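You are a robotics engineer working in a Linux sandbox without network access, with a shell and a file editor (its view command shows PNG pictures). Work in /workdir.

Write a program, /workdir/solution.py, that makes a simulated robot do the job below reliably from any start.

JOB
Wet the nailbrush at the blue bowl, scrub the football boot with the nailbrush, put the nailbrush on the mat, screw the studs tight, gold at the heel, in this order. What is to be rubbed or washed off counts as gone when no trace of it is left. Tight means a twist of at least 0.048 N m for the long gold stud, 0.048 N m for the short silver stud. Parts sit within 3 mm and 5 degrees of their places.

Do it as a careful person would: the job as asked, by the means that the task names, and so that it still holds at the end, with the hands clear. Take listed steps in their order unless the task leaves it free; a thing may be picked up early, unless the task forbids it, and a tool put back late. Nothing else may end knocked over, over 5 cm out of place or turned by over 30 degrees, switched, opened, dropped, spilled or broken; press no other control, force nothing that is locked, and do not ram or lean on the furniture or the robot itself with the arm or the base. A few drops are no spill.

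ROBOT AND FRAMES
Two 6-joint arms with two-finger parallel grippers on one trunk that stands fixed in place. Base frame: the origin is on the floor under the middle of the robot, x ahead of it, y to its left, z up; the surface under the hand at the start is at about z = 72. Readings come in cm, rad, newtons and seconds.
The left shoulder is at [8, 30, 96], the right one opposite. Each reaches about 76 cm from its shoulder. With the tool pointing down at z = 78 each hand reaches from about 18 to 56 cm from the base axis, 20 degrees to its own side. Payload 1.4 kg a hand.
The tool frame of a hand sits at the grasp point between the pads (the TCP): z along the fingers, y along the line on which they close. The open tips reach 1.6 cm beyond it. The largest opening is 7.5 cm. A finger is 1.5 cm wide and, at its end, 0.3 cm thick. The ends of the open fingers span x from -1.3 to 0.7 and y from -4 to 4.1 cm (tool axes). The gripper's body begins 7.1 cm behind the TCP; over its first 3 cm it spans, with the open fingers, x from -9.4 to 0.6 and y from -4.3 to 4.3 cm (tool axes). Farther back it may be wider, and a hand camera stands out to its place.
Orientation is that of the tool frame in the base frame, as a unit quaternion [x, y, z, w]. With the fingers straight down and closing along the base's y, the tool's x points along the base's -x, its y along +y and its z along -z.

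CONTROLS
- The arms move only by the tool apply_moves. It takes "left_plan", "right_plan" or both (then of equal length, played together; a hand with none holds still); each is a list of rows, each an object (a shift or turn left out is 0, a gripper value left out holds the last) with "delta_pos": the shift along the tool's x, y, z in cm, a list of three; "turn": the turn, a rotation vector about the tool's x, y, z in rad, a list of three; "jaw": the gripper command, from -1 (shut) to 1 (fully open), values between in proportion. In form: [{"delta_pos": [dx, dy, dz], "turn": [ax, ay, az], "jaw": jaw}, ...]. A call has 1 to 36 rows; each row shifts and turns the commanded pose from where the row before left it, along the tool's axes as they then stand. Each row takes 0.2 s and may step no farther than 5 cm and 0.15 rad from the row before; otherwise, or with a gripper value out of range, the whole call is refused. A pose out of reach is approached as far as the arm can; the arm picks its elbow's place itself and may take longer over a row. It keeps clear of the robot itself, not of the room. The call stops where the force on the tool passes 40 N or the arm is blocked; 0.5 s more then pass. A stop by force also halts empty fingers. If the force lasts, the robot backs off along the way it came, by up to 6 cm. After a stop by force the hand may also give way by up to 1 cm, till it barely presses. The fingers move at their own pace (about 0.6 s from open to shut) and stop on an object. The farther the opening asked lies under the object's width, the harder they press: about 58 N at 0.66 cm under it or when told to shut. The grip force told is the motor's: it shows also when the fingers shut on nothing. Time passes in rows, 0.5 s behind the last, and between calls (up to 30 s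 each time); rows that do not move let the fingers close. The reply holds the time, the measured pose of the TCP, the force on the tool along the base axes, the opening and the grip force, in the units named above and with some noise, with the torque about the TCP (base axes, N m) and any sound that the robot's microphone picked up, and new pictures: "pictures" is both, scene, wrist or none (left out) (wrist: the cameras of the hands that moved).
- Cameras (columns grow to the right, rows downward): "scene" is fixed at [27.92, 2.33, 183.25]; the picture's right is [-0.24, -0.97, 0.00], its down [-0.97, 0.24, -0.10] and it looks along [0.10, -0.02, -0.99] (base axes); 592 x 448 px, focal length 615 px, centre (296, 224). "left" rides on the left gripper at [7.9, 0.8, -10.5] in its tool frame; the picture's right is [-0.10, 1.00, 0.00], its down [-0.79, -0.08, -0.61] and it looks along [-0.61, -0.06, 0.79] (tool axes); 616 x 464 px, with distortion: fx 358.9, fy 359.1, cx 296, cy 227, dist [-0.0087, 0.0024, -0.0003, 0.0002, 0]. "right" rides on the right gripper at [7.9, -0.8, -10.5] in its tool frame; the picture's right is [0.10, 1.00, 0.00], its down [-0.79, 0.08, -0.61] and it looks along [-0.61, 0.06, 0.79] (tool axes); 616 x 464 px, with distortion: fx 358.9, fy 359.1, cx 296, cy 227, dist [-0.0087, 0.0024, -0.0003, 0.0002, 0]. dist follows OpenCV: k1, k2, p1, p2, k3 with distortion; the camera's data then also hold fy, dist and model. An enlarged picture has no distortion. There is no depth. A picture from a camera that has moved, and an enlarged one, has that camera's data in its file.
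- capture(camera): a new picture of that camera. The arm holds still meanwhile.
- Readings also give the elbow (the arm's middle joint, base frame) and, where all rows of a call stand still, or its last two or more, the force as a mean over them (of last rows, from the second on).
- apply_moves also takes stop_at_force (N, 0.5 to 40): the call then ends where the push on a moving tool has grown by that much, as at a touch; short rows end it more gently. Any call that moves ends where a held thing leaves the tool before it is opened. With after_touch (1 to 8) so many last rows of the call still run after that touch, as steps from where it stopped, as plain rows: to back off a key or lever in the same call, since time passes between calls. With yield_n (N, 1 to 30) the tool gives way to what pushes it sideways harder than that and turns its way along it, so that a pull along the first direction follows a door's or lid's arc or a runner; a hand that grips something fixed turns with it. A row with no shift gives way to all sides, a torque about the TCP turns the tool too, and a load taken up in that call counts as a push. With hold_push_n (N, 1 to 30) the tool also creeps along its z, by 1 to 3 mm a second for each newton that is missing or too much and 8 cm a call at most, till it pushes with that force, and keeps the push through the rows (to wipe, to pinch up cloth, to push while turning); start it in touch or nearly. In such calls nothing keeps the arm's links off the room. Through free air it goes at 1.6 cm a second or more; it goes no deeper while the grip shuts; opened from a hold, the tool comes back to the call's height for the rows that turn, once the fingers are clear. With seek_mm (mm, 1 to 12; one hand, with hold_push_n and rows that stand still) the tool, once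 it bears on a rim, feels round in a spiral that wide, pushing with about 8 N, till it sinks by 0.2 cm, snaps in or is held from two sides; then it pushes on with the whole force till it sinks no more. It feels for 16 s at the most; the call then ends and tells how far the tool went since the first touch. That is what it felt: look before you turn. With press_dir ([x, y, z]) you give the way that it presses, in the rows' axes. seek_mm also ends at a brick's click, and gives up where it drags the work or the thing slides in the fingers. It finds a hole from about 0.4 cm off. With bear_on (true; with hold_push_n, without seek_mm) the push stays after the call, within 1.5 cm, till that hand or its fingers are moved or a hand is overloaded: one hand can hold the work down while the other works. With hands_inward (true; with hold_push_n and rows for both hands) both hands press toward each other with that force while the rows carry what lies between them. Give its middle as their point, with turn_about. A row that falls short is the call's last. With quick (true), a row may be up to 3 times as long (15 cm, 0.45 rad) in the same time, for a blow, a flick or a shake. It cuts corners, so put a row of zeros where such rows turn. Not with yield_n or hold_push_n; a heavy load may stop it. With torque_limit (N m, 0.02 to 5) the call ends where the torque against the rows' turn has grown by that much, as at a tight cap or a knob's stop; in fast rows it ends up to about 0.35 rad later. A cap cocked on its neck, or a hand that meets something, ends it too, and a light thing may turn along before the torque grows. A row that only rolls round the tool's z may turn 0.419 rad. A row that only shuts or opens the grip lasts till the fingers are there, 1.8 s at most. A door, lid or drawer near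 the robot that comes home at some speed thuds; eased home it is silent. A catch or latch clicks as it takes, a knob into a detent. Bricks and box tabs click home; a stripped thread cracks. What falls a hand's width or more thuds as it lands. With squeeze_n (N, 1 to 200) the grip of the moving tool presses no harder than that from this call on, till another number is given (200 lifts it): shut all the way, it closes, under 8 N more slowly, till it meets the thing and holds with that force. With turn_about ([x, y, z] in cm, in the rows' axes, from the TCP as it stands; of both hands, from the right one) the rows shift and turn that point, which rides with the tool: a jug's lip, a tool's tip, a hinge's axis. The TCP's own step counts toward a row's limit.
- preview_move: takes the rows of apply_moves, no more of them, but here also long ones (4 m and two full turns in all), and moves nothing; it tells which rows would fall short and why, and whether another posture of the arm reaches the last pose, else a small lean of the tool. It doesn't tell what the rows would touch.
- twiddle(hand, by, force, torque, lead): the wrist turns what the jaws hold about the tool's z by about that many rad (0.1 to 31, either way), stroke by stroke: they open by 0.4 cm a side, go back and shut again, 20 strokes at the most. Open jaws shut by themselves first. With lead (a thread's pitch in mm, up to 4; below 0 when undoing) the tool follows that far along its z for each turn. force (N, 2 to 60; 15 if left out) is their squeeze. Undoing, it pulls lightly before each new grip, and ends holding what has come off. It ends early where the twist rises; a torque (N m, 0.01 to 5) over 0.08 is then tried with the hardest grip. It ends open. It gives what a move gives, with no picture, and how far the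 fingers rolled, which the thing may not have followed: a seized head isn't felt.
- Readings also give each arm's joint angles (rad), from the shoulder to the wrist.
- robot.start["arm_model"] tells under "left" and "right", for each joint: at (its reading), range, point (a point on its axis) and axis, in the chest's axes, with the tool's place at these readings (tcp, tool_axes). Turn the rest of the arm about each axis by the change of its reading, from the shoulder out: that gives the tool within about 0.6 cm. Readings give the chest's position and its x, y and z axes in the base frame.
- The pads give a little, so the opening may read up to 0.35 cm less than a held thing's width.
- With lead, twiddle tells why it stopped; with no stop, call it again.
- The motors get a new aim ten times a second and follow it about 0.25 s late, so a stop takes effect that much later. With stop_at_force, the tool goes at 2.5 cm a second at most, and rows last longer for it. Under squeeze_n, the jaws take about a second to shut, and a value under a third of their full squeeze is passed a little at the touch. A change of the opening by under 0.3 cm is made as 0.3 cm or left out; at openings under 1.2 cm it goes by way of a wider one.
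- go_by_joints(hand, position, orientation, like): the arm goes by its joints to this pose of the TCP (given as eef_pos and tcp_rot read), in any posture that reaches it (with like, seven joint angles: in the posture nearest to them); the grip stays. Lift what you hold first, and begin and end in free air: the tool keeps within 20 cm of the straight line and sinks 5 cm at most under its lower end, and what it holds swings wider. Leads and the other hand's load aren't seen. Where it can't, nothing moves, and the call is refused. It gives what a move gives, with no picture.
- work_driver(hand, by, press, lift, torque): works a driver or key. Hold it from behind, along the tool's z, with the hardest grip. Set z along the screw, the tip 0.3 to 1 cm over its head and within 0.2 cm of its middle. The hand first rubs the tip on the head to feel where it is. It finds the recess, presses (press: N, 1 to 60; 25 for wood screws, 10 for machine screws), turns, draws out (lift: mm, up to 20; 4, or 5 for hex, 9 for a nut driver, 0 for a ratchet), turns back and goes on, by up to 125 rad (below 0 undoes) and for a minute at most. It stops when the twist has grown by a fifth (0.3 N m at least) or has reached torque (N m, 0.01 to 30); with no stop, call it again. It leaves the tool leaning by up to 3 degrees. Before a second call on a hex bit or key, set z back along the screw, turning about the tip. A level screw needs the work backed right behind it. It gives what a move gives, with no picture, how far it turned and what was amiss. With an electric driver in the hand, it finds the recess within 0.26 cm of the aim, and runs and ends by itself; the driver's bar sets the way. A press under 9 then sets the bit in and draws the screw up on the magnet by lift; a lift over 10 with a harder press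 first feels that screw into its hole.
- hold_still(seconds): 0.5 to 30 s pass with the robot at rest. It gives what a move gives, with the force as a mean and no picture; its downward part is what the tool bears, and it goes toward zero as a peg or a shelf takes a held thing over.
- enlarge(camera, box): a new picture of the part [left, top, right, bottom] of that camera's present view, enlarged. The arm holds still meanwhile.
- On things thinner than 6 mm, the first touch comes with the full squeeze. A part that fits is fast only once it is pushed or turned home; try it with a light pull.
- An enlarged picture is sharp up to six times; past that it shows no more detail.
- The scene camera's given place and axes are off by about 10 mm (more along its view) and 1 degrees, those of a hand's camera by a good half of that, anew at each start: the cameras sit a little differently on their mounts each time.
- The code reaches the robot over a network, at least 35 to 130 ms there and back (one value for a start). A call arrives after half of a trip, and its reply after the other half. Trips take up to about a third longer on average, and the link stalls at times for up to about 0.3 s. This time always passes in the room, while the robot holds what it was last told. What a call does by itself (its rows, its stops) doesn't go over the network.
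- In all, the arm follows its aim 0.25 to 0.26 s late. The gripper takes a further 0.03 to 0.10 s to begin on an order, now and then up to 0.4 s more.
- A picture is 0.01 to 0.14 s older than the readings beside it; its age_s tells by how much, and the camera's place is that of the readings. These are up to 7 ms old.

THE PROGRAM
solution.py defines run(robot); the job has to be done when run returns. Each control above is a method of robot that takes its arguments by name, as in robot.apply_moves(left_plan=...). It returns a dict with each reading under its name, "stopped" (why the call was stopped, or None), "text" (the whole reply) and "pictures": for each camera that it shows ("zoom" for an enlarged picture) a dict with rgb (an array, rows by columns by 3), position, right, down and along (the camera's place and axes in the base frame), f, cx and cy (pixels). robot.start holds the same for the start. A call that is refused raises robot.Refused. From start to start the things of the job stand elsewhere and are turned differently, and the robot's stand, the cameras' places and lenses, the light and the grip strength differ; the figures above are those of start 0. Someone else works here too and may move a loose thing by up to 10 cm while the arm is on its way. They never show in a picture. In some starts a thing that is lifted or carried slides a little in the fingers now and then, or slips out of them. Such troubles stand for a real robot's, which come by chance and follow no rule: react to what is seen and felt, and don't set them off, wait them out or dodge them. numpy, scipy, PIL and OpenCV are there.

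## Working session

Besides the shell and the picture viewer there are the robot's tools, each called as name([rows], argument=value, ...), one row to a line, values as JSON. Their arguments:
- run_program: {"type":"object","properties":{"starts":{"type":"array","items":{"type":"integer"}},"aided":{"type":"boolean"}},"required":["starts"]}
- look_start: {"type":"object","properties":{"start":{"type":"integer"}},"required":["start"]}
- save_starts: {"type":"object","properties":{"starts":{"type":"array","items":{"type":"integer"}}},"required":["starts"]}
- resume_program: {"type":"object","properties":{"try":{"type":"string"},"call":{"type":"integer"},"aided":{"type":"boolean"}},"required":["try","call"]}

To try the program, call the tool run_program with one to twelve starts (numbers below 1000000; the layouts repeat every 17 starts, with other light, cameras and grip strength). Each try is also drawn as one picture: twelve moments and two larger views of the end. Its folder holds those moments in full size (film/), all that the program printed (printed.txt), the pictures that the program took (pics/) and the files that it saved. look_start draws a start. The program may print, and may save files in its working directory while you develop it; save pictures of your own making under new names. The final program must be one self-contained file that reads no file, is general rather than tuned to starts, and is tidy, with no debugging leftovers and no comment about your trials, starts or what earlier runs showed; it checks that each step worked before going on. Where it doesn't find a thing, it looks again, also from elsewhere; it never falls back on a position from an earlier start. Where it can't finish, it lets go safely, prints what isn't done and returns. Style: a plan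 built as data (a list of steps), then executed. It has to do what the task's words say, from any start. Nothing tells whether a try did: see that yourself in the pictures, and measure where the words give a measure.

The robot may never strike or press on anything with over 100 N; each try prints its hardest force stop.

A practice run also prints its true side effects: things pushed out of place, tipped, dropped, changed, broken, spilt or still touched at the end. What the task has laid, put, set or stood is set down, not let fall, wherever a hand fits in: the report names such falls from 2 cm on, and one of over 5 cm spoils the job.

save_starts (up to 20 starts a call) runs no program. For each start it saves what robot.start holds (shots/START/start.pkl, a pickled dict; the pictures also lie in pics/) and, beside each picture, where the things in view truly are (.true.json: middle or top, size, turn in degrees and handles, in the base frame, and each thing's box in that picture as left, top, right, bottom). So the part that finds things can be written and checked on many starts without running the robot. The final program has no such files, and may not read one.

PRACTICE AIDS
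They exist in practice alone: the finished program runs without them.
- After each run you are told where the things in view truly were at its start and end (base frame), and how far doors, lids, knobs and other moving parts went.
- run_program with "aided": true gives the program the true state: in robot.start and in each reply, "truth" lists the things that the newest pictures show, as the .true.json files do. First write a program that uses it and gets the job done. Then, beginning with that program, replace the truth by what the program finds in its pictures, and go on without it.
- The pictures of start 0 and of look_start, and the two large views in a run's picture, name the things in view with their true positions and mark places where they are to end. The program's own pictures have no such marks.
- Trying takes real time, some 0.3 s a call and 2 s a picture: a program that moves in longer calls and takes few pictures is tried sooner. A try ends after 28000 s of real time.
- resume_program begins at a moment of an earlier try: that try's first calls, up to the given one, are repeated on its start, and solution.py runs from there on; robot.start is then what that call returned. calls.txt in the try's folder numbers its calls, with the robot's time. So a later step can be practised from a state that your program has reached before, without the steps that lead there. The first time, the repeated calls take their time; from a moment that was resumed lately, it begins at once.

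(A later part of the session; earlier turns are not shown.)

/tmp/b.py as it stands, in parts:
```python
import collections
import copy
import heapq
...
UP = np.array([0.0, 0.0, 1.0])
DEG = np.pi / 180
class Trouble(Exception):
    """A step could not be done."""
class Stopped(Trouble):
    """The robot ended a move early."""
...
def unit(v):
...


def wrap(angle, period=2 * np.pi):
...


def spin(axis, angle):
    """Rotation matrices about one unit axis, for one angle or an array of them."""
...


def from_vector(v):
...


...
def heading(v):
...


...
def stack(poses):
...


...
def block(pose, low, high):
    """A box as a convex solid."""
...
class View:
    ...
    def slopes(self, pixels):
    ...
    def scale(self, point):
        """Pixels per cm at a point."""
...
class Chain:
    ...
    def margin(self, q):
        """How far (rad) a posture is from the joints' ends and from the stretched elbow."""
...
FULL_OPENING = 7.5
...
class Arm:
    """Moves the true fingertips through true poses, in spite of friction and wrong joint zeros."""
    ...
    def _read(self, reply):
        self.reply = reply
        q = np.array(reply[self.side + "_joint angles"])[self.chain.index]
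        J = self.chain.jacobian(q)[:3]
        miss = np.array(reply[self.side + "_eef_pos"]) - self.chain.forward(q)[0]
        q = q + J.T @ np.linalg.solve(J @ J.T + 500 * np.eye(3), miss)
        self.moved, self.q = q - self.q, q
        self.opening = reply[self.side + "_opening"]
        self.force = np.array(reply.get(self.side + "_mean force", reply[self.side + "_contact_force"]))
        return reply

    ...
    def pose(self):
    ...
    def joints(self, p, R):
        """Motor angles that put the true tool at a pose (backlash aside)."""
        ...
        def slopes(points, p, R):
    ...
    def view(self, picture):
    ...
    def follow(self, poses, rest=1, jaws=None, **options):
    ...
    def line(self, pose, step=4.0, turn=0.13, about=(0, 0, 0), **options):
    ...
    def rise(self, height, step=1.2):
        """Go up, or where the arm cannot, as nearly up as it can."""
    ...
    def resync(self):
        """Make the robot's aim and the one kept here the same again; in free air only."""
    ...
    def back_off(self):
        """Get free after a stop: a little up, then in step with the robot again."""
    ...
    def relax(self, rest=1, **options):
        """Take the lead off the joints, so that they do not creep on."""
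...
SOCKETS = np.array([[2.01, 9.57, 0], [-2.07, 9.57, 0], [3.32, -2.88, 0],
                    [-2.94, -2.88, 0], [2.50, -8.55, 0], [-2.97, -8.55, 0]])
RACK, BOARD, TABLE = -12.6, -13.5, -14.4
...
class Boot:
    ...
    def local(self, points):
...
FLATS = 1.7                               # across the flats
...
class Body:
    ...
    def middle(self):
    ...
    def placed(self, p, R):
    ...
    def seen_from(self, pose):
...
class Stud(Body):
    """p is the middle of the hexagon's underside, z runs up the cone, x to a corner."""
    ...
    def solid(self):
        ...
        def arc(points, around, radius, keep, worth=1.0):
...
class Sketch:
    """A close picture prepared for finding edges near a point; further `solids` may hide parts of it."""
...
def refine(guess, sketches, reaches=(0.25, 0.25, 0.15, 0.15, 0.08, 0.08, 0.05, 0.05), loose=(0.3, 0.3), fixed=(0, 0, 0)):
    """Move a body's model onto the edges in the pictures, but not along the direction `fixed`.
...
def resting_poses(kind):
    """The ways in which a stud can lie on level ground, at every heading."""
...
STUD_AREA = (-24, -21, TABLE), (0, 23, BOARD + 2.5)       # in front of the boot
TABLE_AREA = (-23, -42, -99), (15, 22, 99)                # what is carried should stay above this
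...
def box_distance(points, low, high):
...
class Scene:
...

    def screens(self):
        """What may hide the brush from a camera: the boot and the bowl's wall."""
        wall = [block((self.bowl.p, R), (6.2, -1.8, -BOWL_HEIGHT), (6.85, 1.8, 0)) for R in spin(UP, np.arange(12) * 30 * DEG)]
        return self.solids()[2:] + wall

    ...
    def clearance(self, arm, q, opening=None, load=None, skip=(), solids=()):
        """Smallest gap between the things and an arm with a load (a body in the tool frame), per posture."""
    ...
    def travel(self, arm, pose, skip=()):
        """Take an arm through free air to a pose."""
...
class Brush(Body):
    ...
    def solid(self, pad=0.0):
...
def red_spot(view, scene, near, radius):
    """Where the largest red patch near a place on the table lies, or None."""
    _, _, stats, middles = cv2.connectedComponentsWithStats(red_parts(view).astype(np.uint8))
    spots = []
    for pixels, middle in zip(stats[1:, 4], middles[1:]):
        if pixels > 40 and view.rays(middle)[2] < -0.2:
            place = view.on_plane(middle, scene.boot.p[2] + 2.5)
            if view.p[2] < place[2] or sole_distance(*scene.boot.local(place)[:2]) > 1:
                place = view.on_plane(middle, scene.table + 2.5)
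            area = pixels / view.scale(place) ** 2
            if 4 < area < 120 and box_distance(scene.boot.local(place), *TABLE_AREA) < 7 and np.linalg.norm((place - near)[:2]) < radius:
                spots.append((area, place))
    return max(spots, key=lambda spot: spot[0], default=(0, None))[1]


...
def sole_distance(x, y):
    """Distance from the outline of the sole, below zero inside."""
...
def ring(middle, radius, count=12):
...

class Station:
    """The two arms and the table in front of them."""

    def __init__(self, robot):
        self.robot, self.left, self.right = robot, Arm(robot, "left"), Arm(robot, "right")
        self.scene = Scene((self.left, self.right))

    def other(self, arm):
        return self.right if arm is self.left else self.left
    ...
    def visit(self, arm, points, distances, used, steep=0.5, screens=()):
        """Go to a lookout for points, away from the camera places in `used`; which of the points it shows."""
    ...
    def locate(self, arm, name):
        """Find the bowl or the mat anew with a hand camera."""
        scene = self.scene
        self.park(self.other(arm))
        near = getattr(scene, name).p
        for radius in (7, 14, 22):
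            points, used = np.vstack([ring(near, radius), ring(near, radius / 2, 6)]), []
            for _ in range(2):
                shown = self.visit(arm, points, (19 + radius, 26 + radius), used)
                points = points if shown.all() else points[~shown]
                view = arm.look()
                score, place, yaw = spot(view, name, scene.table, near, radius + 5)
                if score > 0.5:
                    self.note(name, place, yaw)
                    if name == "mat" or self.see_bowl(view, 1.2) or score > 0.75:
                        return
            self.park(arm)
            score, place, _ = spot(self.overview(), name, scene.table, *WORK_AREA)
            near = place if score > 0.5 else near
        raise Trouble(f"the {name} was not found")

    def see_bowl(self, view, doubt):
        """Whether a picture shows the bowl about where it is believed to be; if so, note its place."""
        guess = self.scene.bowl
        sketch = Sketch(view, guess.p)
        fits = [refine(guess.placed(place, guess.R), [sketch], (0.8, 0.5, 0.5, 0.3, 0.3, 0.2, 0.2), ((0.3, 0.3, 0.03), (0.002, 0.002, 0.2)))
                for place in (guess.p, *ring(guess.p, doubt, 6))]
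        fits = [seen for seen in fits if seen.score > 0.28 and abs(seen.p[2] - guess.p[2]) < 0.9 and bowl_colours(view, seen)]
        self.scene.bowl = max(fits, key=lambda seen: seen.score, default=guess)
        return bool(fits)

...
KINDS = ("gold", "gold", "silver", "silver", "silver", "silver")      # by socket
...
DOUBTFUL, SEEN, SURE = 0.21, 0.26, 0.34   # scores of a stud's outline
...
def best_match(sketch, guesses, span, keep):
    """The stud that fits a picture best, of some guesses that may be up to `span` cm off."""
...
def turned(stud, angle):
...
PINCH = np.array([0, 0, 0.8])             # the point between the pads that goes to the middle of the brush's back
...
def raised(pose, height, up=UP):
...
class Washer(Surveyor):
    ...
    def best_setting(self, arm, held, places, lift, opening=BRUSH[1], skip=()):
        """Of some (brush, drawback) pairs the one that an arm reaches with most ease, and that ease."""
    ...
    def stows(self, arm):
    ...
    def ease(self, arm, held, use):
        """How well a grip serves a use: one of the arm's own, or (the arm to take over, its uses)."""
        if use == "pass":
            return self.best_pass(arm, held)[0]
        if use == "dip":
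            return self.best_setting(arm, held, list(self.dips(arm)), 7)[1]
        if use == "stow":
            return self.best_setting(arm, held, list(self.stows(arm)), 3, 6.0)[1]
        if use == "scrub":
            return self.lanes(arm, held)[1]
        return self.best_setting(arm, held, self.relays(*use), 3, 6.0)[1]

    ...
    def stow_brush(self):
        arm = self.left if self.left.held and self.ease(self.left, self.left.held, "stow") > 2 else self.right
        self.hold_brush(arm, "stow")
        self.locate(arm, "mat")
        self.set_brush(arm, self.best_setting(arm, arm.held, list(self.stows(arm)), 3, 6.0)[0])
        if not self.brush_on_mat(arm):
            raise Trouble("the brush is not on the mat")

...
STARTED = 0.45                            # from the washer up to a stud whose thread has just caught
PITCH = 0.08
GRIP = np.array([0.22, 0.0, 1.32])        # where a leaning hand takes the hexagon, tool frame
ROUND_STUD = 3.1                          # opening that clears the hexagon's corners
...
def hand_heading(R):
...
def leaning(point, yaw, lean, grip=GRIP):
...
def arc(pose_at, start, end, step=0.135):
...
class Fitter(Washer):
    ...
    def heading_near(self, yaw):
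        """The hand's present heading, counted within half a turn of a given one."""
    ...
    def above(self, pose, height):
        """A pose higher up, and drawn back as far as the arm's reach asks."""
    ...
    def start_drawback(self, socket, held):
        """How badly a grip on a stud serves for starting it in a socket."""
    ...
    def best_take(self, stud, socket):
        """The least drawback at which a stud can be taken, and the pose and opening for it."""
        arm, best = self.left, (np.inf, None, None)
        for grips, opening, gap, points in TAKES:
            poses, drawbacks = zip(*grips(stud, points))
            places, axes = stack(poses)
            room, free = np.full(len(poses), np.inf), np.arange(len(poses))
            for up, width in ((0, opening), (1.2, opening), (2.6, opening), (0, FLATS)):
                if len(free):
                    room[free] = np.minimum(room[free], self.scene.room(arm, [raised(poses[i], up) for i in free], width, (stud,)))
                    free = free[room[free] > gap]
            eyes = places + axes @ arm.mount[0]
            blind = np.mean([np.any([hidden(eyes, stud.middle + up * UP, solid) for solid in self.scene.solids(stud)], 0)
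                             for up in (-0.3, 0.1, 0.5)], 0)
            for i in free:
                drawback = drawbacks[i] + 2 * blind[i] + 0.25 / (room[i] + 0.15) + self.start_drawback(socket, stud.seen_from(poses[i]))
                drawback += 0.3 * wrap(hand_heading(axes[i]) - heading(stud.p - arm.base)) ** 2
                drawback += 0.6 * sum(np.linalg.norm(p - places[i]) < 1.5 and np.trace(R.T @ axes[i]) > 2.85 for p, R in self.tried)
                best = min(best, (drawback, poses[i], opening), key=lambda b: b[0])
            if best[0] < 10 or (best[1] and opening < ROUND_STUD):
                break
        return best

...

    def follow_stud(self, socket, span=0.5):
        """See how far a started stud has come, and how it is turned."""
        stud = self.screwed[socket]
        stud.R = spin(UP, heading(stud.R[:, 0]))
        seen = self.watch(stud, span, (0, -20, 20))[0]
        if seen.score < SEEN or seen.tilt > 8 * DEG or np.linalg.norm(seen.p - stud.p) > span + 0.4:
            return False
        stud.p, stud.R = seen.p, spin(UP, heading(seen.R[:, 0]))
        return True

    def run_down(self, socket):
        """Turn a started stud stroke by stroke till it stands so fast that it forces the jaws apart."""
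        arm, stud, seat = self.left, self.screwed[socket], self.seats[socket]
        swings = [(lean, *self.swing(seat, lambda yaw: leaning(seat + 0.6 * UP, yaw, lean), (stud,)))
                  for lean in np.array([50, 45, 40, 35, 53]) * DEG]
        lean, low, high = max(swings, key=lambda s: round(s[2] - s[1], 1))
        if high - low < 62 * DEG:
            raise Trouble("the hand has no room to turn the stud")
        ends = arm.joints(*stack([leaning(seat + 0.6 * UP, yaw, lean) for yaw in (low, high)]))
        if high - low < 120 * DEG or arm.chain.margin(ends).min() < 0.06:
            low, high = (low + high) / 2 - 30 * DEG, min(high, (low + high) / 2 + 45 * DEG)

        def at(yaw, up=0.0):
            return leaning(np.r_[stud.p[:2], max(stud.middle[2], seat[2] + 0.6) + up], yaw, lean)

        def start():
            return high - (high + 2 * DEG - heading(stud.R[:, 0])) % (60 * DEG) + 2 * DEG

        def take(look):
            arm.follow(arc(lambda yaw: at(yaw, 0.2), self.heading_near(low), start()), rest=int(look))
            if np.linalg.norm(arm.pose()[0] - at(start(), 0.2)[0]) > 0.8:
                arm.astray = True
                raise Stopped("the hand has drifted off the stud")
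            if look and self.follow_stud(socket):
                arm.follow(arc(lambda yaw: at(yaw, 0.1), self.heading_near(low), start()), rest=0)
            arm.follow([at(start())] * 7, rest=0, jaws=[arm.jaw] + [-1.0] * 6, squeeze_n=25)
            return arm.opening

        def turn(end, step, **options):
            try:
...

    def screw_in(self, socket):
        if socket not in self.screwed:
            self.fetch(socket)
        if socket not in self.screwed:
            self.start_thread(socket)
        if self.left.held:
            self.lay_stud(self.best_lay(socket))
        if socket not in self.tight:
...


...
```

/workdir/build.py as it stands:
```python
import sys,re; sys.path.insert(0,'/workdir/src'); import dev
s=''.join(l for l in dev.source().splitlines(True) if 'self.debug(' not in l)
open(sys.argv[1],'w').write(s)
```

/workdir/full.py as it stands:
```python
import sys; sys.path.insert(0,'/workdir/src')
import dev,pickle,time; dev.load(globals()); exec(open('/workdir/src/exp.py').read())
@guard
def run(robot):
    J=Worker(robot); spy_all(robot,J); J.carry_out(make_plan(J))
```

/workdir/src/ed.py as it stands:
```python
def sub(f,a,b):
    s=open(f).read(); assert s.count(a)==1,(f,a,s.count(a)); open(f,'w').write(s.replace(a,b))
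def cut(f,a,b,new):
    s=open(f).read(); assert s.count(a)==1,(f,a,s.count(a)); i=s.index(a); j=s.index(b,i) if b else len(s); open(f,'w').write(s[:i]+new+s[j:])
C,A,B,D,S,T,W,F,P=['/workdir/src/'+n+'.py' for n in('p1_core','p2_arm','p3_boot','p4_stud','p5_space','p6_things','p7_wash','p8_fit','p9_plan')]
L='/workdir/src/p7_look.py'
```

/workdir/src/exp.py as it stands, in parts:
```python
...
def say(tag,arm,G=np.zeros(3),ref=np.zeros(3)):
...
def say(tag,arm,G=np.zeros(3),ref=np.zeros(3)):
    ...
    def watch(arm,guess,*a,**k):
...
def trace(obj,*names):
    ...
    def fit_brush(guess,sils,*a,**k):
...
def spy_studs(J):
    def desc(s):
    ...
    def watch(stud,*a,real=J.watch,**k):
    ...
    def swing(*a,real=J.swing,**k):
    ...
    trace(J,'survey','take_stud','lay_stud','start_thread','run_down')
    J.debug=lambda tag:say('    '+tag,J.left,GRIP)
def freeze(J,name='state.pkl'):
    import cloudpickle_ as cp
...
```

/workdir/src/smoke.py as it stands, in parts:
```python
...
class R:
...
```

```bash
cd /workdir; grep -n "\.free\b" src/p*.py | head; grep -n "stows(" src/p*.py | cut -c1-80; awk 'length>128 {print FILENAME":"FNR": "$0}' src/p*.py
```

```text
src/p3_boot.py:86:        self.free = [True] * len(SOCKETS)
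src/p3_boot.py:104:        slopes, sockets = view.slopes(spots), self.sockets[self.free]
src/p5_space.py:200:        return list(stops[(arm.chain.margin(stops) > 0.03) & self.free(np.nan_to_num(stops))])
src/p5_space.py:209:            count = np.r_[self.free(path), False].argmin()
src/p5_space.py:232:            if last in done or (len(chain) > 1 and not self.free(self.steps(nodes[chain[-2]], nodes[last], 2.5)).all()):
src/p7_wash.py:76:    def stows(self, arm):
src/p7_wash.py:100:            return self.best_setting(arm, held, list(self.sto
src/p7_wash.py:386:        self.set_brush(arm, self.best_setting(arm, arm.held, 
src/p1_core.py:98:     return np.min([((points @ normals.T - offsets) / np.linalg.norm(normals, axis=1)).max(-1) for normals, offsets in solids], 0)
src/p5_space.py:53:         return [block(pose, (-13.75, -14, TABLE), (-11.25, 14, RACK - 0.1)), block(pose, (-18, -22, TABLE), (8, 22, BOARD - 0.3)),
src/p5_space.py:99:         part = np.clip(((points - joints[:, 1:2]) * upper).sum(-1, keepdims=True) / (upper ** 2).sum(-1, keepdims=True), -0.3, 0.7)
src/p5_space.py:124:         room = np.where(arm.chain.margin(q) > -0.02, np.minimum(self.clearance(arm, q, None, arm.held), 0.5), -9).reshape(len(ways), -1)
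src/p5_space.py:218:             target = trees[0][chance.integers(len(trees[0]))][-1] + chance.uniform(0.1, 0.7) * chance.normal(size=6) / self.WEIGHTS
src/p6_things.py:80:         return np.minimum(red, self.red[blur])[near].sum() / (np.maximum(red, self.red[blur])[near].sum() + 0.5 / self.grain ** 2)
src/p6_things.py:134:             if 4 < area < 120 and box_distance(scene.boot.local(place), *TABLE_AREA) < 7 and np.linalg.norm((place - near)[:2]) < radius:
src/p7_look.py:141:         fits = [refine(guess.placed(place, guess.R), [sketch], (0.8, 0.5, 0.5, 0.3, 0.3, 0.2, 0.2), ((0.3, 0.3, 0.03), (0.002, 0.002, 0.2)))
src/p7_look.py:163:                 self.visit(arm, np.vstack([ring(near, wide), ring(near, wide / 2, 6)]), (19 + wide, 26 + wide), used, 0.5, scene.screens()[:1])
src/p7_look.py:264:         found = best_match(sketch, [stud.placed(stud.p - stud.middle + place, stud.R) for stud in resting_poses(kind)], span, 12)
src/p7_look.py:312:             if all(np.linalg.norm(np.cross(known.middle - view.p, unit(place - view.p))) > 1.4 for known in scene.studs + doubtful):
src/p7_wash.py:30:         yield (centre + rise * up + shift * along - R @ PINCH, R), -0.25 * shift + 1.2 * max(0, abs(lean - 0.65) - 0.15) + rise - rises[0]
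src/p7_wash.py:137:         turns = (spin(UP, angles)[:, None, None] @ spin((0, 1, 0), [-0.5, 0, 0.5])[:, None] @ spin((1, 0, 0), angles)).reshape(-1, 3, 3)
src/p7_wash.py:157:                 room = np.min([scene.clearance(giver, mine, 5.5, held, (scene.brush,)) - 2, scene.clearance(taker, theirs, 6.5, None, (scene.brush,)) - 2,
src/p7_wash.py:160:                 ease = np.where(room > 0, worth - 0.04 * (places[chosen, 2] - scene.table - 11) - 3 * np.clip(0.2 - margin, 0, 1), -1.0)
src/p7_wash.py:197:         seen, slid = (fit_brush(guess, silhouettes, np.r_[np.where(closing, 0.02, slide), np.where(closing, 0.1, 0.003)], p + R @ PINCH)
src/p7_wash.py:266:         if not scene.searched and scene.brush.p[2] < scene.boot.p[2] and box_distance(scene.boot.local(scene.brush.middle), *STUD_AREA) < 5:
src/p7_wash.py:332:         bare = (sole_distance(local[..., 0], local[..., 1]) < -1.1) & (np.linalg.norm(local[..., None, :] - SOCKETS, axis=-1).min(-1) > 1.3)
src/p8_fit.py:128:                     room[free] = np.minimum(room[free], self.scene.room(arm, [raised(poses[i], up) for i in free], width, (stud,)))
src/p8_fit.py:134:                 drawback = drawbacks[i] + 2 * blind[i] + 0.25 / (room[i] + 0.15) + self.start_drawback(socket, stud.seen_from(poses[i]))
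src/p8_fit.py:136:                 drawback += 0.6 * sum(np.linalg.norm(p - places[i]) < 1.5 and np.trace(R.T @ axes[i]) > 2.85 for p, R in self.tried)
src/p8_fit.py:173:             turns = [from_vector(np.array(v) * DEG) for v in itertools.product((-20, 0, 20), (-40, -20, 0, 20, 40), (-20, 0, 20))]
src/p8_fit.py:250:             _, grip, opening, stud = min(takes, key=lambda take: take[0] - 20 * (take[3].p[2] > scene.boot.p[2]), default=[None] * 4)
src/p8_fit.py:265:         stud = best_match(sketch, [Stud(KINDS[socket], seat + STARTED * UP, spin(UP, yaw * DEG)) for yaw in (0, 15, 30, 45)], 0.4, 3)
```

```bash
cd /workdir; cp -r src bak/src031; cat > /tmp/e5.py <<'EOF'
exec(open('/workdir/src/ed.py').read())
sub(C,"import collections\n",'''"""Wash a football boot with a nailbrush and screw its six studs in.

The scene camera gives rough places; all else is measured with the hand cameras, after each arm has been calibrated on
the boot's sockets. Lengths are in cm and angles in rad, in the base frame. A pose is a pair: place and rotation matrix.
The plan is the list of steps in make_plan, at the end of the file.
"""
import collections
''')
sub(C,"""    return np.min([((points @ normals.T - offsets) / np.linalg.norm(normals, axis=1)).max(-1) for normals, offsets in solids], 0)
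""","""    return np.min([((points @ normals.T - offsets) / np.linalg.norm(normals, axis=1)).max(-1)
                   for normals, offsets in solids], 0)
""")
sub(A,"        self.reply = reply\n","")
sub(A,"""        self.force = np.array(reply.get(self.side + "_mean force", reply[self.side + "_contact_force"]))\n""","")
sub(B,"        self.free = [True] * len(SOCKETS)\n","")
sub(B,"view.slopes(spots), self.sockets[self.free]","view.slopes(spots), self.sockets")
cut(S,"        return [block(pose, (-13.75, -14, TABLE), (-11.25, 14, RACK - 0.1))","    def screens","""        rack = block(pose, (-13.75, -14, TABLE), (-11.25, 14, RACK - 0.1))
        board = block(pose, (-18, -22, TABLE), (8, 22, BOARD - 0.3))
        boot = block(pose, (-4.8, -13.6, -9), (4.8, 13.6, -0.4))
        return [rack, board, boot] + [stud.solid() for stud in self.studs if stud is not skip]

""")
sub(S,"""        part = np.clip(((points - joints[:, 1:2]) * upper).sum(-1, keepdims=True) / (upper ** 2).sum(-1, keepdims=True), -0.3, 0.7)
""","""        part = ((points - joints[:, 1:2]) * upper).sum(-1, keepdims=True) / (upper ** 2).sum(-1, keepdims=True)
        part = np.clip(part, -0.3, 0.7)
""")
sub(S,"""        room = np.where(arm.chain.margin(q) > -0.02, np.minimum(self.clearance(arm, q, None, arm.held), 0.5), -9).reshape(len(ways), -1)
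""","""        room = np.minimum(self.clearance(arm, q, None, arm.held), 0.5)
        room = np.where(arm.chain.margin(q) > -0.02, room, -9).reshape(len(ways), -1)
""")
sub(S,"""            target = trees[0][chance.integers(len(trees[0]))][-1] + chance.uniform(0.1, 0.7) * chance.normal(size=6) / self.WEIGHTS
""","""            branch = trees[0][chance.integers(len(trees[0]))]
            target = branch[-1] + chance.uniform(0.1, 0.7) * chance.normal(size=6) / self.WEIGHTS
""")
sub(T,"""        return np.minimum(red, self.red[blur])[near].sum() / (np.maximum(red, self.red[blur])[near].sum() + 0.5 / self.grain ** 2)
""","""        both, either = np.minimum(red, self.red[blur])[near].sum(), np.maximum(red, self.red[blur])[near].sum()
        return both / (either + 0.5 / self.grain ** 2)
""")
sub(T,"""            area = pixels / view.scale(place) ** 2
            if 4 < area < 120 and box_distance(scene.boot.local(place), *TABLE_AREA) < 7 and np.linalg""","""            area, on_table = pixels / view.scale(place) ** 2, box_distance(scene.boot.local(place), *TABLE_AREA) < 7
            if 4 < area < 120 and on_table and np.linalg""")
sub(L,"""        sketch = Sketch(view, guess.p)
        fits = [refine(guess.placed(place, guess.R), [sketch], (0.8, 0.5, 0.5, 0.3, 0.3, 0.2, 0.2), ((0.3, 0.3, 0.03), (0.002, 0.002, 0.2)))
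                for place in (guess.p, *ring(guess.p, doubt, 6))]
""","""        sketch, reaches = Sketch(view, guess.p), (0.8, 0.5, 0.5, 0.3, 0.3, 0.2, 0.2)
        fits = [refine(guess.placed(place, guess.R), [sketch], reaches, ((0.3, 0.3, 0.03), (0.002, 0.002, 0.2)))
                for place in (guess.p, *ring(guess.p, doubt, 6))]
""")
sub(L,"""                self.visit(arm, np.vstack([ring(near, wide), ring(near, wide / 2, 6)]), (19 + wide, 26 + wide), used, 0.5, scene.screens()[:1])
""","""                self.visit(arm, disc(near, wide), (19 + wide, 26 + wide), used, 0.5, scene.screens()[:1])
""")
sub(L,"np.vstack([ring(near, radius), ring(near, radius / 2, 6)]), []","disc(near, radius), []")
sub(L,"class Station:","""def disc(middle, radius):
    return np.vstack([ring(middle, radius), ring(middle, radius / 2, 6)])


class Station:""")
sub(L,"""        found = best_match(sketch, [stud.placed(stud.p - stud.middle + place, stud.R) for stud in resting_poses(kind)], span, 12)
""","""        guesses = [stud.placed(stud.p - stud.middle + place, stud.R) for stud in resting_poses(kind)]
        found = best_match(sketch, guesses, span, 12)
""")
sub(L,"""            if all(np.linalg.norm(np.cross(known.middle - view.p, unit(place - view.p))) > 1.4 for known in scene.studs + doubtful):
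""","""            ray = unit(place - view.p)
            if all(np.linalg.norm(np.cross(known.middle - view.p, ray)) > 1.4 for known in scene.studs + doubtful):
""")
sub(W,"""        yield (centre + rise * up + shift * along - R @ PINCH, R), -0.25 * shift + 1.2 * max(0, abs(lean - 0.65) - 0.15) + rise - rises[0]
""","""        drawback = -0.25 * shift + 1.2 * max(0, abs(lean - 0.65) - 0.15) + rise - rises[0]
        yield (centre + rise * up + shift * along - R @ PINCH, R), drawback
""")
sub(W,"""        turns = (spin(UP, angles)[:, None, None] @ spin((0, 1, 0), [-0.5, 0, 0.5])[:, None] @ spin((1, 0, 0), angles)).reshape(-1, 3, 3)
""","""        turns = spin(UP, angles)[:, None, None] @ spin((0, 1, 0), [-0.5, 0, 0.5])[:, None] @ spin((1, 0, 0), angles)
        turns = turns.reshape(-1, 3, 3)
""")
sub(W,""" - 2, scene.clearance(taker, theirs, 6.5, None, (scene.brush,)) - 2,
""",""" - 2,
                               scene.clearance(taker, theirs, 6.5, None, (scene.brush,)) - 2,
""")
sub(W,"""                ease = np.where(room > 0, worth - 0.04 * (places[chosen, 2] - scene.table - 11) - 3 * np.clip(0.2 - margin, 0, 1), -1.0)
""","""                drawback = 0.04 * (places[chosen, 2] - scene.table - 11) + 3 * np.clip(0.2 - margin, 0, 1)
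                ease = np.where(room > 0, worth - drawback, -1.0)
""")
sub(W,"""        seen, slid = (fit_brush(guess, silhouettes, np.r_[np.where(closing, 0.02, slide), np.where(closing, 0.1, 0.003)], p + R @ PINCH)
                      for slide in (0.005, 0.3))
""","""        doubts = [np.r_[np.where(closing, 0.02, slide), np.where(closing, 0.1, 0.003)] for slide in (0.005, 0.3)]
        seen, slid = (fit_brush(guess, silhouettes, doubt, p + R @ PINCH) for doubt in doubts)
""")
sub(W,"""        if not scene.searched and scene.brush.p[2] < scene.boot.p[2] and box_distance(scene.boot.local(scene.brush.middle), *STUD_AREA) < 5:
""","""        among_studs = box_distance(scene.boot.local(scene.brush.middle), *STUD_AREA) < 5
        if among_studs and scene.brush.p[2] < scene.boot.p[2] and not scene.searched:
""")
sub(W,"""        bare = (sole_distance(local[..., 0], local[..., 1]) < -1.1) & (np.linalg.norm(local[..., None, :] - SOCKETS, axis=-1).min(-1) > 1.3)
""","""        bare = sole_distance(local[..., 0], local[..., 1]) < -1.1
        bare &= np.linalg.norm(local[..., None, :] - SOCKETS, axis=-1).min(-1) > 1.3
""")
sub(W,"def stows(self, arm):","def stows(self):")
sub(W,"return self.best_setting(arm, held, list(self.stows(arm))","return self.best_setting(arm, held, list(self.stows())")
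sub(W,"arm.held, list(self.stows(arm))","arm.held, list(self.stows())")
sub(F,"""                    room[free] = np.minimum(room[free], self.scene.room(arm, [raised(poses[i], up) for i in free], width, (stud,)))
""","""                    here = self.scene.room(arm, [raised(poses[i], up) for i in free], width, (stud,))
                    room[free] = np.minimum(room[free], here)
""")
cut(F,"                drawback = drawbacks[i] + 2 * blind[i]","                best = min(best, (drawback","""                repeats = sum(np.linalg.norm(p - places[i]) < 1.5 and np.trace(R.T @ axes[i]) > 2.85 for p, R in self.tried)
                drawback = drawbacks[i] + 2 * blind[i] + 0.25 / (room[i] + 0.15) + 0.6 * repeats
                drawback += 0.3 * wrap(hand_heading(axes[i]) - heading(stud.p - arm.base)) ** 2
                drawback += self.start_drawback(socket, stud.seen_from(poses[i]))
""")
sub(F,"""            turns = [from_vector(np.array(v) * DEG) for v in itertools.product((-20, 0, 20), (-40, -20, 0, 20, 40), (-20, 0, 20))]
""","""            turns = from_vector(np.array(list(itertools.product((-20, 0, 20), (-40, -20, 0, 20, 40), (-20, 0, 20)))) * DEG)
""")
sub(F,"""            _, grip, opening, stud = min(takes, key=lambda take: take[0] - 20 * (take[3].p[2] > scene.boot.p[2]), default=[None] * 4)
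""","""            takes.sort(key=lambda take: take[0] - 20 * (take[3].p[2] > scene.boot.p[2]))     # those on the sole first
            _, grip, opening, stud = takes[0] if takes else [None] * 4
""")
sub(F,"""        stud = best_match(sketch, [Stud(KINDS[socket], seat + STARTED * UP, spin(UP, yaw * DEG)) for yaw in (0, 15, 30, 45)], 0.4, 3)
""","""        guesses = [Stud(KINDS[socket], seat + STARTED * UP, spin(UP, yaw * DEG)) for yaw in (0, 15, 30, 45)]
        stud = best_match(sketch, guesses, 0.4, 3)
""")
# run_down as a class of its own
cut(F,"    def follow_stud(self","    def screw_in(",'''    def run_down(self, socket):
        """Turn a started stud stroke by stroke till it stands so fast that it forces the jaws apart."""
        spanner, seated, spun = Spanner(self, socket), None, False
        arm, stud = self.left, spanner.stud
        for turns in (6.5, 2, 2, 6.5, 2, 2):
            if not spanner.approach():
                del self.screwed[socket]
                self.scene.searched = False
                raise Trouble("the stud does not stand in its socket")
            seated = seated or max(spanner.seat[2] + 0.25, stud.p[2] - 0.25)
            if spun and stud.p[2] > seated + 0.1:
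                del self.screwed[socket]
                raise Trouble("the stud turns without going down")
            spanner.lower()
            if stud.p[2] < seated and spanner.stands_fast():
                self.tight.add(socket)
                return arm.rise(3, step=0.7)
            spun = spanner.runs_freely(turns) and turns > 6
            arm.back_off()
        raise Trouble("the stud does not get tight")

''')
open(F,'a').write('''

class Spanner:
    """The left hand on a started stud: it shuts on two flats, turns from a high heading to a low one and swings back."""

    def __init__(self, fitter, socket):
        self.fitter, self.arm, self.stud, self.seat = fitter, fitter.left, fitter.screwed[socket], fitter.seats[socket]
        point = self.seat + 0.6 * UP
        swings = [(lean, *fitter.swing(self.seat, lambda yaw: leaning(point, yaw, lean), (self.stud,)))
                  for lean in np.array([50, 45, 40, 35, 53]) * DEG]
        self.lean, low, high = max(swings, key=lambda swing: round(swing[2] - swing[1], 1))
        if high - low < 62 * DEG:
            raise Trouble("the hand has no room to turn the stud")
        ends = self.arm.joints(*stack([leaning(point, yaw, self.lean) for yaw in (low, high)]))
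        if high - low < 120 * DEG or self.arm.chain.margin(ends).min() < 0.06:
            low, high = (low + high) / 2 - 30 * DEG, min(high, (low + high) / 2 + 45 * DEG)
        self.low, self.high = low, high

    @property
    def start(self):
        """The highest heading at which the jaws lie along two flats."""
        return self.high + 2 * DEG - (self.high + 2 * DEG - heading(self.stud.R[:, 0])) % (60 * DEG)

    def at(self, yaw, up=0.0):
        return leaning(np.r_[self.stud.p[:2], max(self.stud.middle[2], self.seat[2] + 0.6) + up], yaw, self.lean)

    def see(self, span=0.5):
        """Whether the stud shows upright in its place; if so, note how far it has come and how it is turned."""
        stud = self.stud
        stud.R = spin(UP, heading(stud.R[:, 0]))
        seen = self.fitter.watch(stud, span, (0, -20, 20))[0]
        if seen.score < SEEN or seen.tilt > 8 * DEG or np.linalg.norm(seen.p - stud.p) > span + 0.4:
            return False
        stud.p, stud.R = seen.p, spin(UP, heading(seen.R[:, 0]))
        return True

    def approach(self):
        """Go above the stud; whether it is seen from there, or else from another side."""
        self.fitter.scene.travel(self.arm, self.fitter.above(self.at(self.start), 2.6))
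        self.arm.resync()
        if self.see(0.9):
            return True
        self.arm.line(self.fitter.above(self.at(self.low + 10 * DEG), 2.6))
        return self.see(0.9)

    def lower(self):
        self.arm.line(self.fitter.above(self.at(self.start), 2.6))
        self.arm.line(self.at(self.start, 0.2), step=0.7)

    def swing_back(self, up, rest):
        self.arm.follow(arc(lambda yaw: self.at(yaw, up), self.fitter.heading_near(self.low), self.start), rest)

    def let_go(self):
        self.stud.R = spin(UP, hand_heading(self.arm.pose()[1]))
        self.arm.jaw = 2 * ROUND_STUD / FULL_OPENING - 1
        self.arm.relax(2)

    def take(self, look):
        """Swing back and shut the jaws; their opening."""
        arm = self.arm
        self.swing_back(0.2, 2 * look)
        if look and self.see():
            self.swing_back(0.1, 0)
        arm.follow([self.at(self.start)] * 7, rest=0, jaws=[arm.jaw] + [-1.0] * 6, squeeze_n=25)
        self.debug('shut %s' % (arm.pose()[0] - self.at(self.start)[0]))
        if np.linalg.norm(arm.pose()[0] - self.at(self.start)[0]) > 0.8:
            self.let_go()
            arm.astray = True
            raise Stopped("the hand has drifted off the stud")
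        return arm.opening

    def turn(self, end, step, **options):
        """Turn to a heading and let go; the opening that the jaws had there."""
        try:
            self.arm.follow(arc(self.at, self.start, end, step), **options)
            self.debug('turned')
            return self.arm.opening
        finally:
            self.let_go()

    def runs_freely(self, turns):
        """Whether the stud makes that many turns without a rise of the twist."""
        askew = False
        try:
            for stroke in range(round(turns * 6 / (np.degrees(self.high - self.low) // 60))):
                askew = abs(self.take(stroke % 4 == 0 or askew) - FLATS + 0.08) > 0.08
                self.stud.p = self.stud.p - PITCH * (self.start - self.low) / (2 * np.pi) * UP
                self.turn(self.low, 0.135, torque_limit=0.15)
        except Stopped:
            return False
        return True

    def stands_fast(self):
        """Whether the stud's corners force the turning jaws apart, which takes several times the twist asked for."""
        shut = self.take(True)
        return self.turn(self.start - 27 * DEG, 0.05, rest=2) > shut + 0.1 and shut > FLATS - 0.2
''')
E='/workdir/src/exp.py'
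sub(E,"    J.debug=lambda tag:say('    '+tag,J.left,GRIP)\n","    J.debug=lambda tag:say('    '+tag,J.left,GRIP); Spanner.debug=lambda self,tag:J.debug(tag)\n")
open(E,'a').write('''
def _read_spy(self,reply,real=Arm._read):
    self.reply=reply; self.force=np.array(reply.get(self.side+"_mean force",reply[self.side+"_contact_force"])); return real(self,reply)
Arm._read=_read_spy
''')
EOF
python3 /tmp/e5.py && python3 build.py /tmp/b.py && python3 lint.py /tmp/b.py | tail -30; awk 'length>128' /tmp/b.py | wc -l; cp full.py solution.py; cd /tmp/start3 && timeout 100 python3 /workdir/src/smoke.py; tail -3 log.txt | cut -c1-150; grep -c BUG log.txt
```

```text
undefined set()
unused globals {'ROUNDING'}
unused methods set()
stored never read set()
unknown attrs set()
long lines 0 128
0
Not done: find the boot, the bowl, the brush and the mat; calibrate the left hand; calibrate the rig
FAILED clear the hands t 0.0 cpu 1
FROZEN state02.pkl at call 46
PRINT Not done: find the boot, the bowl, the brush and the mat; calibrate the left hand; calibrate the right hand; wet the brush at the bowl; scrub th
0
```

```bash
cd /workdir; cp -r src bak/src032
```

```text
(no output)
```

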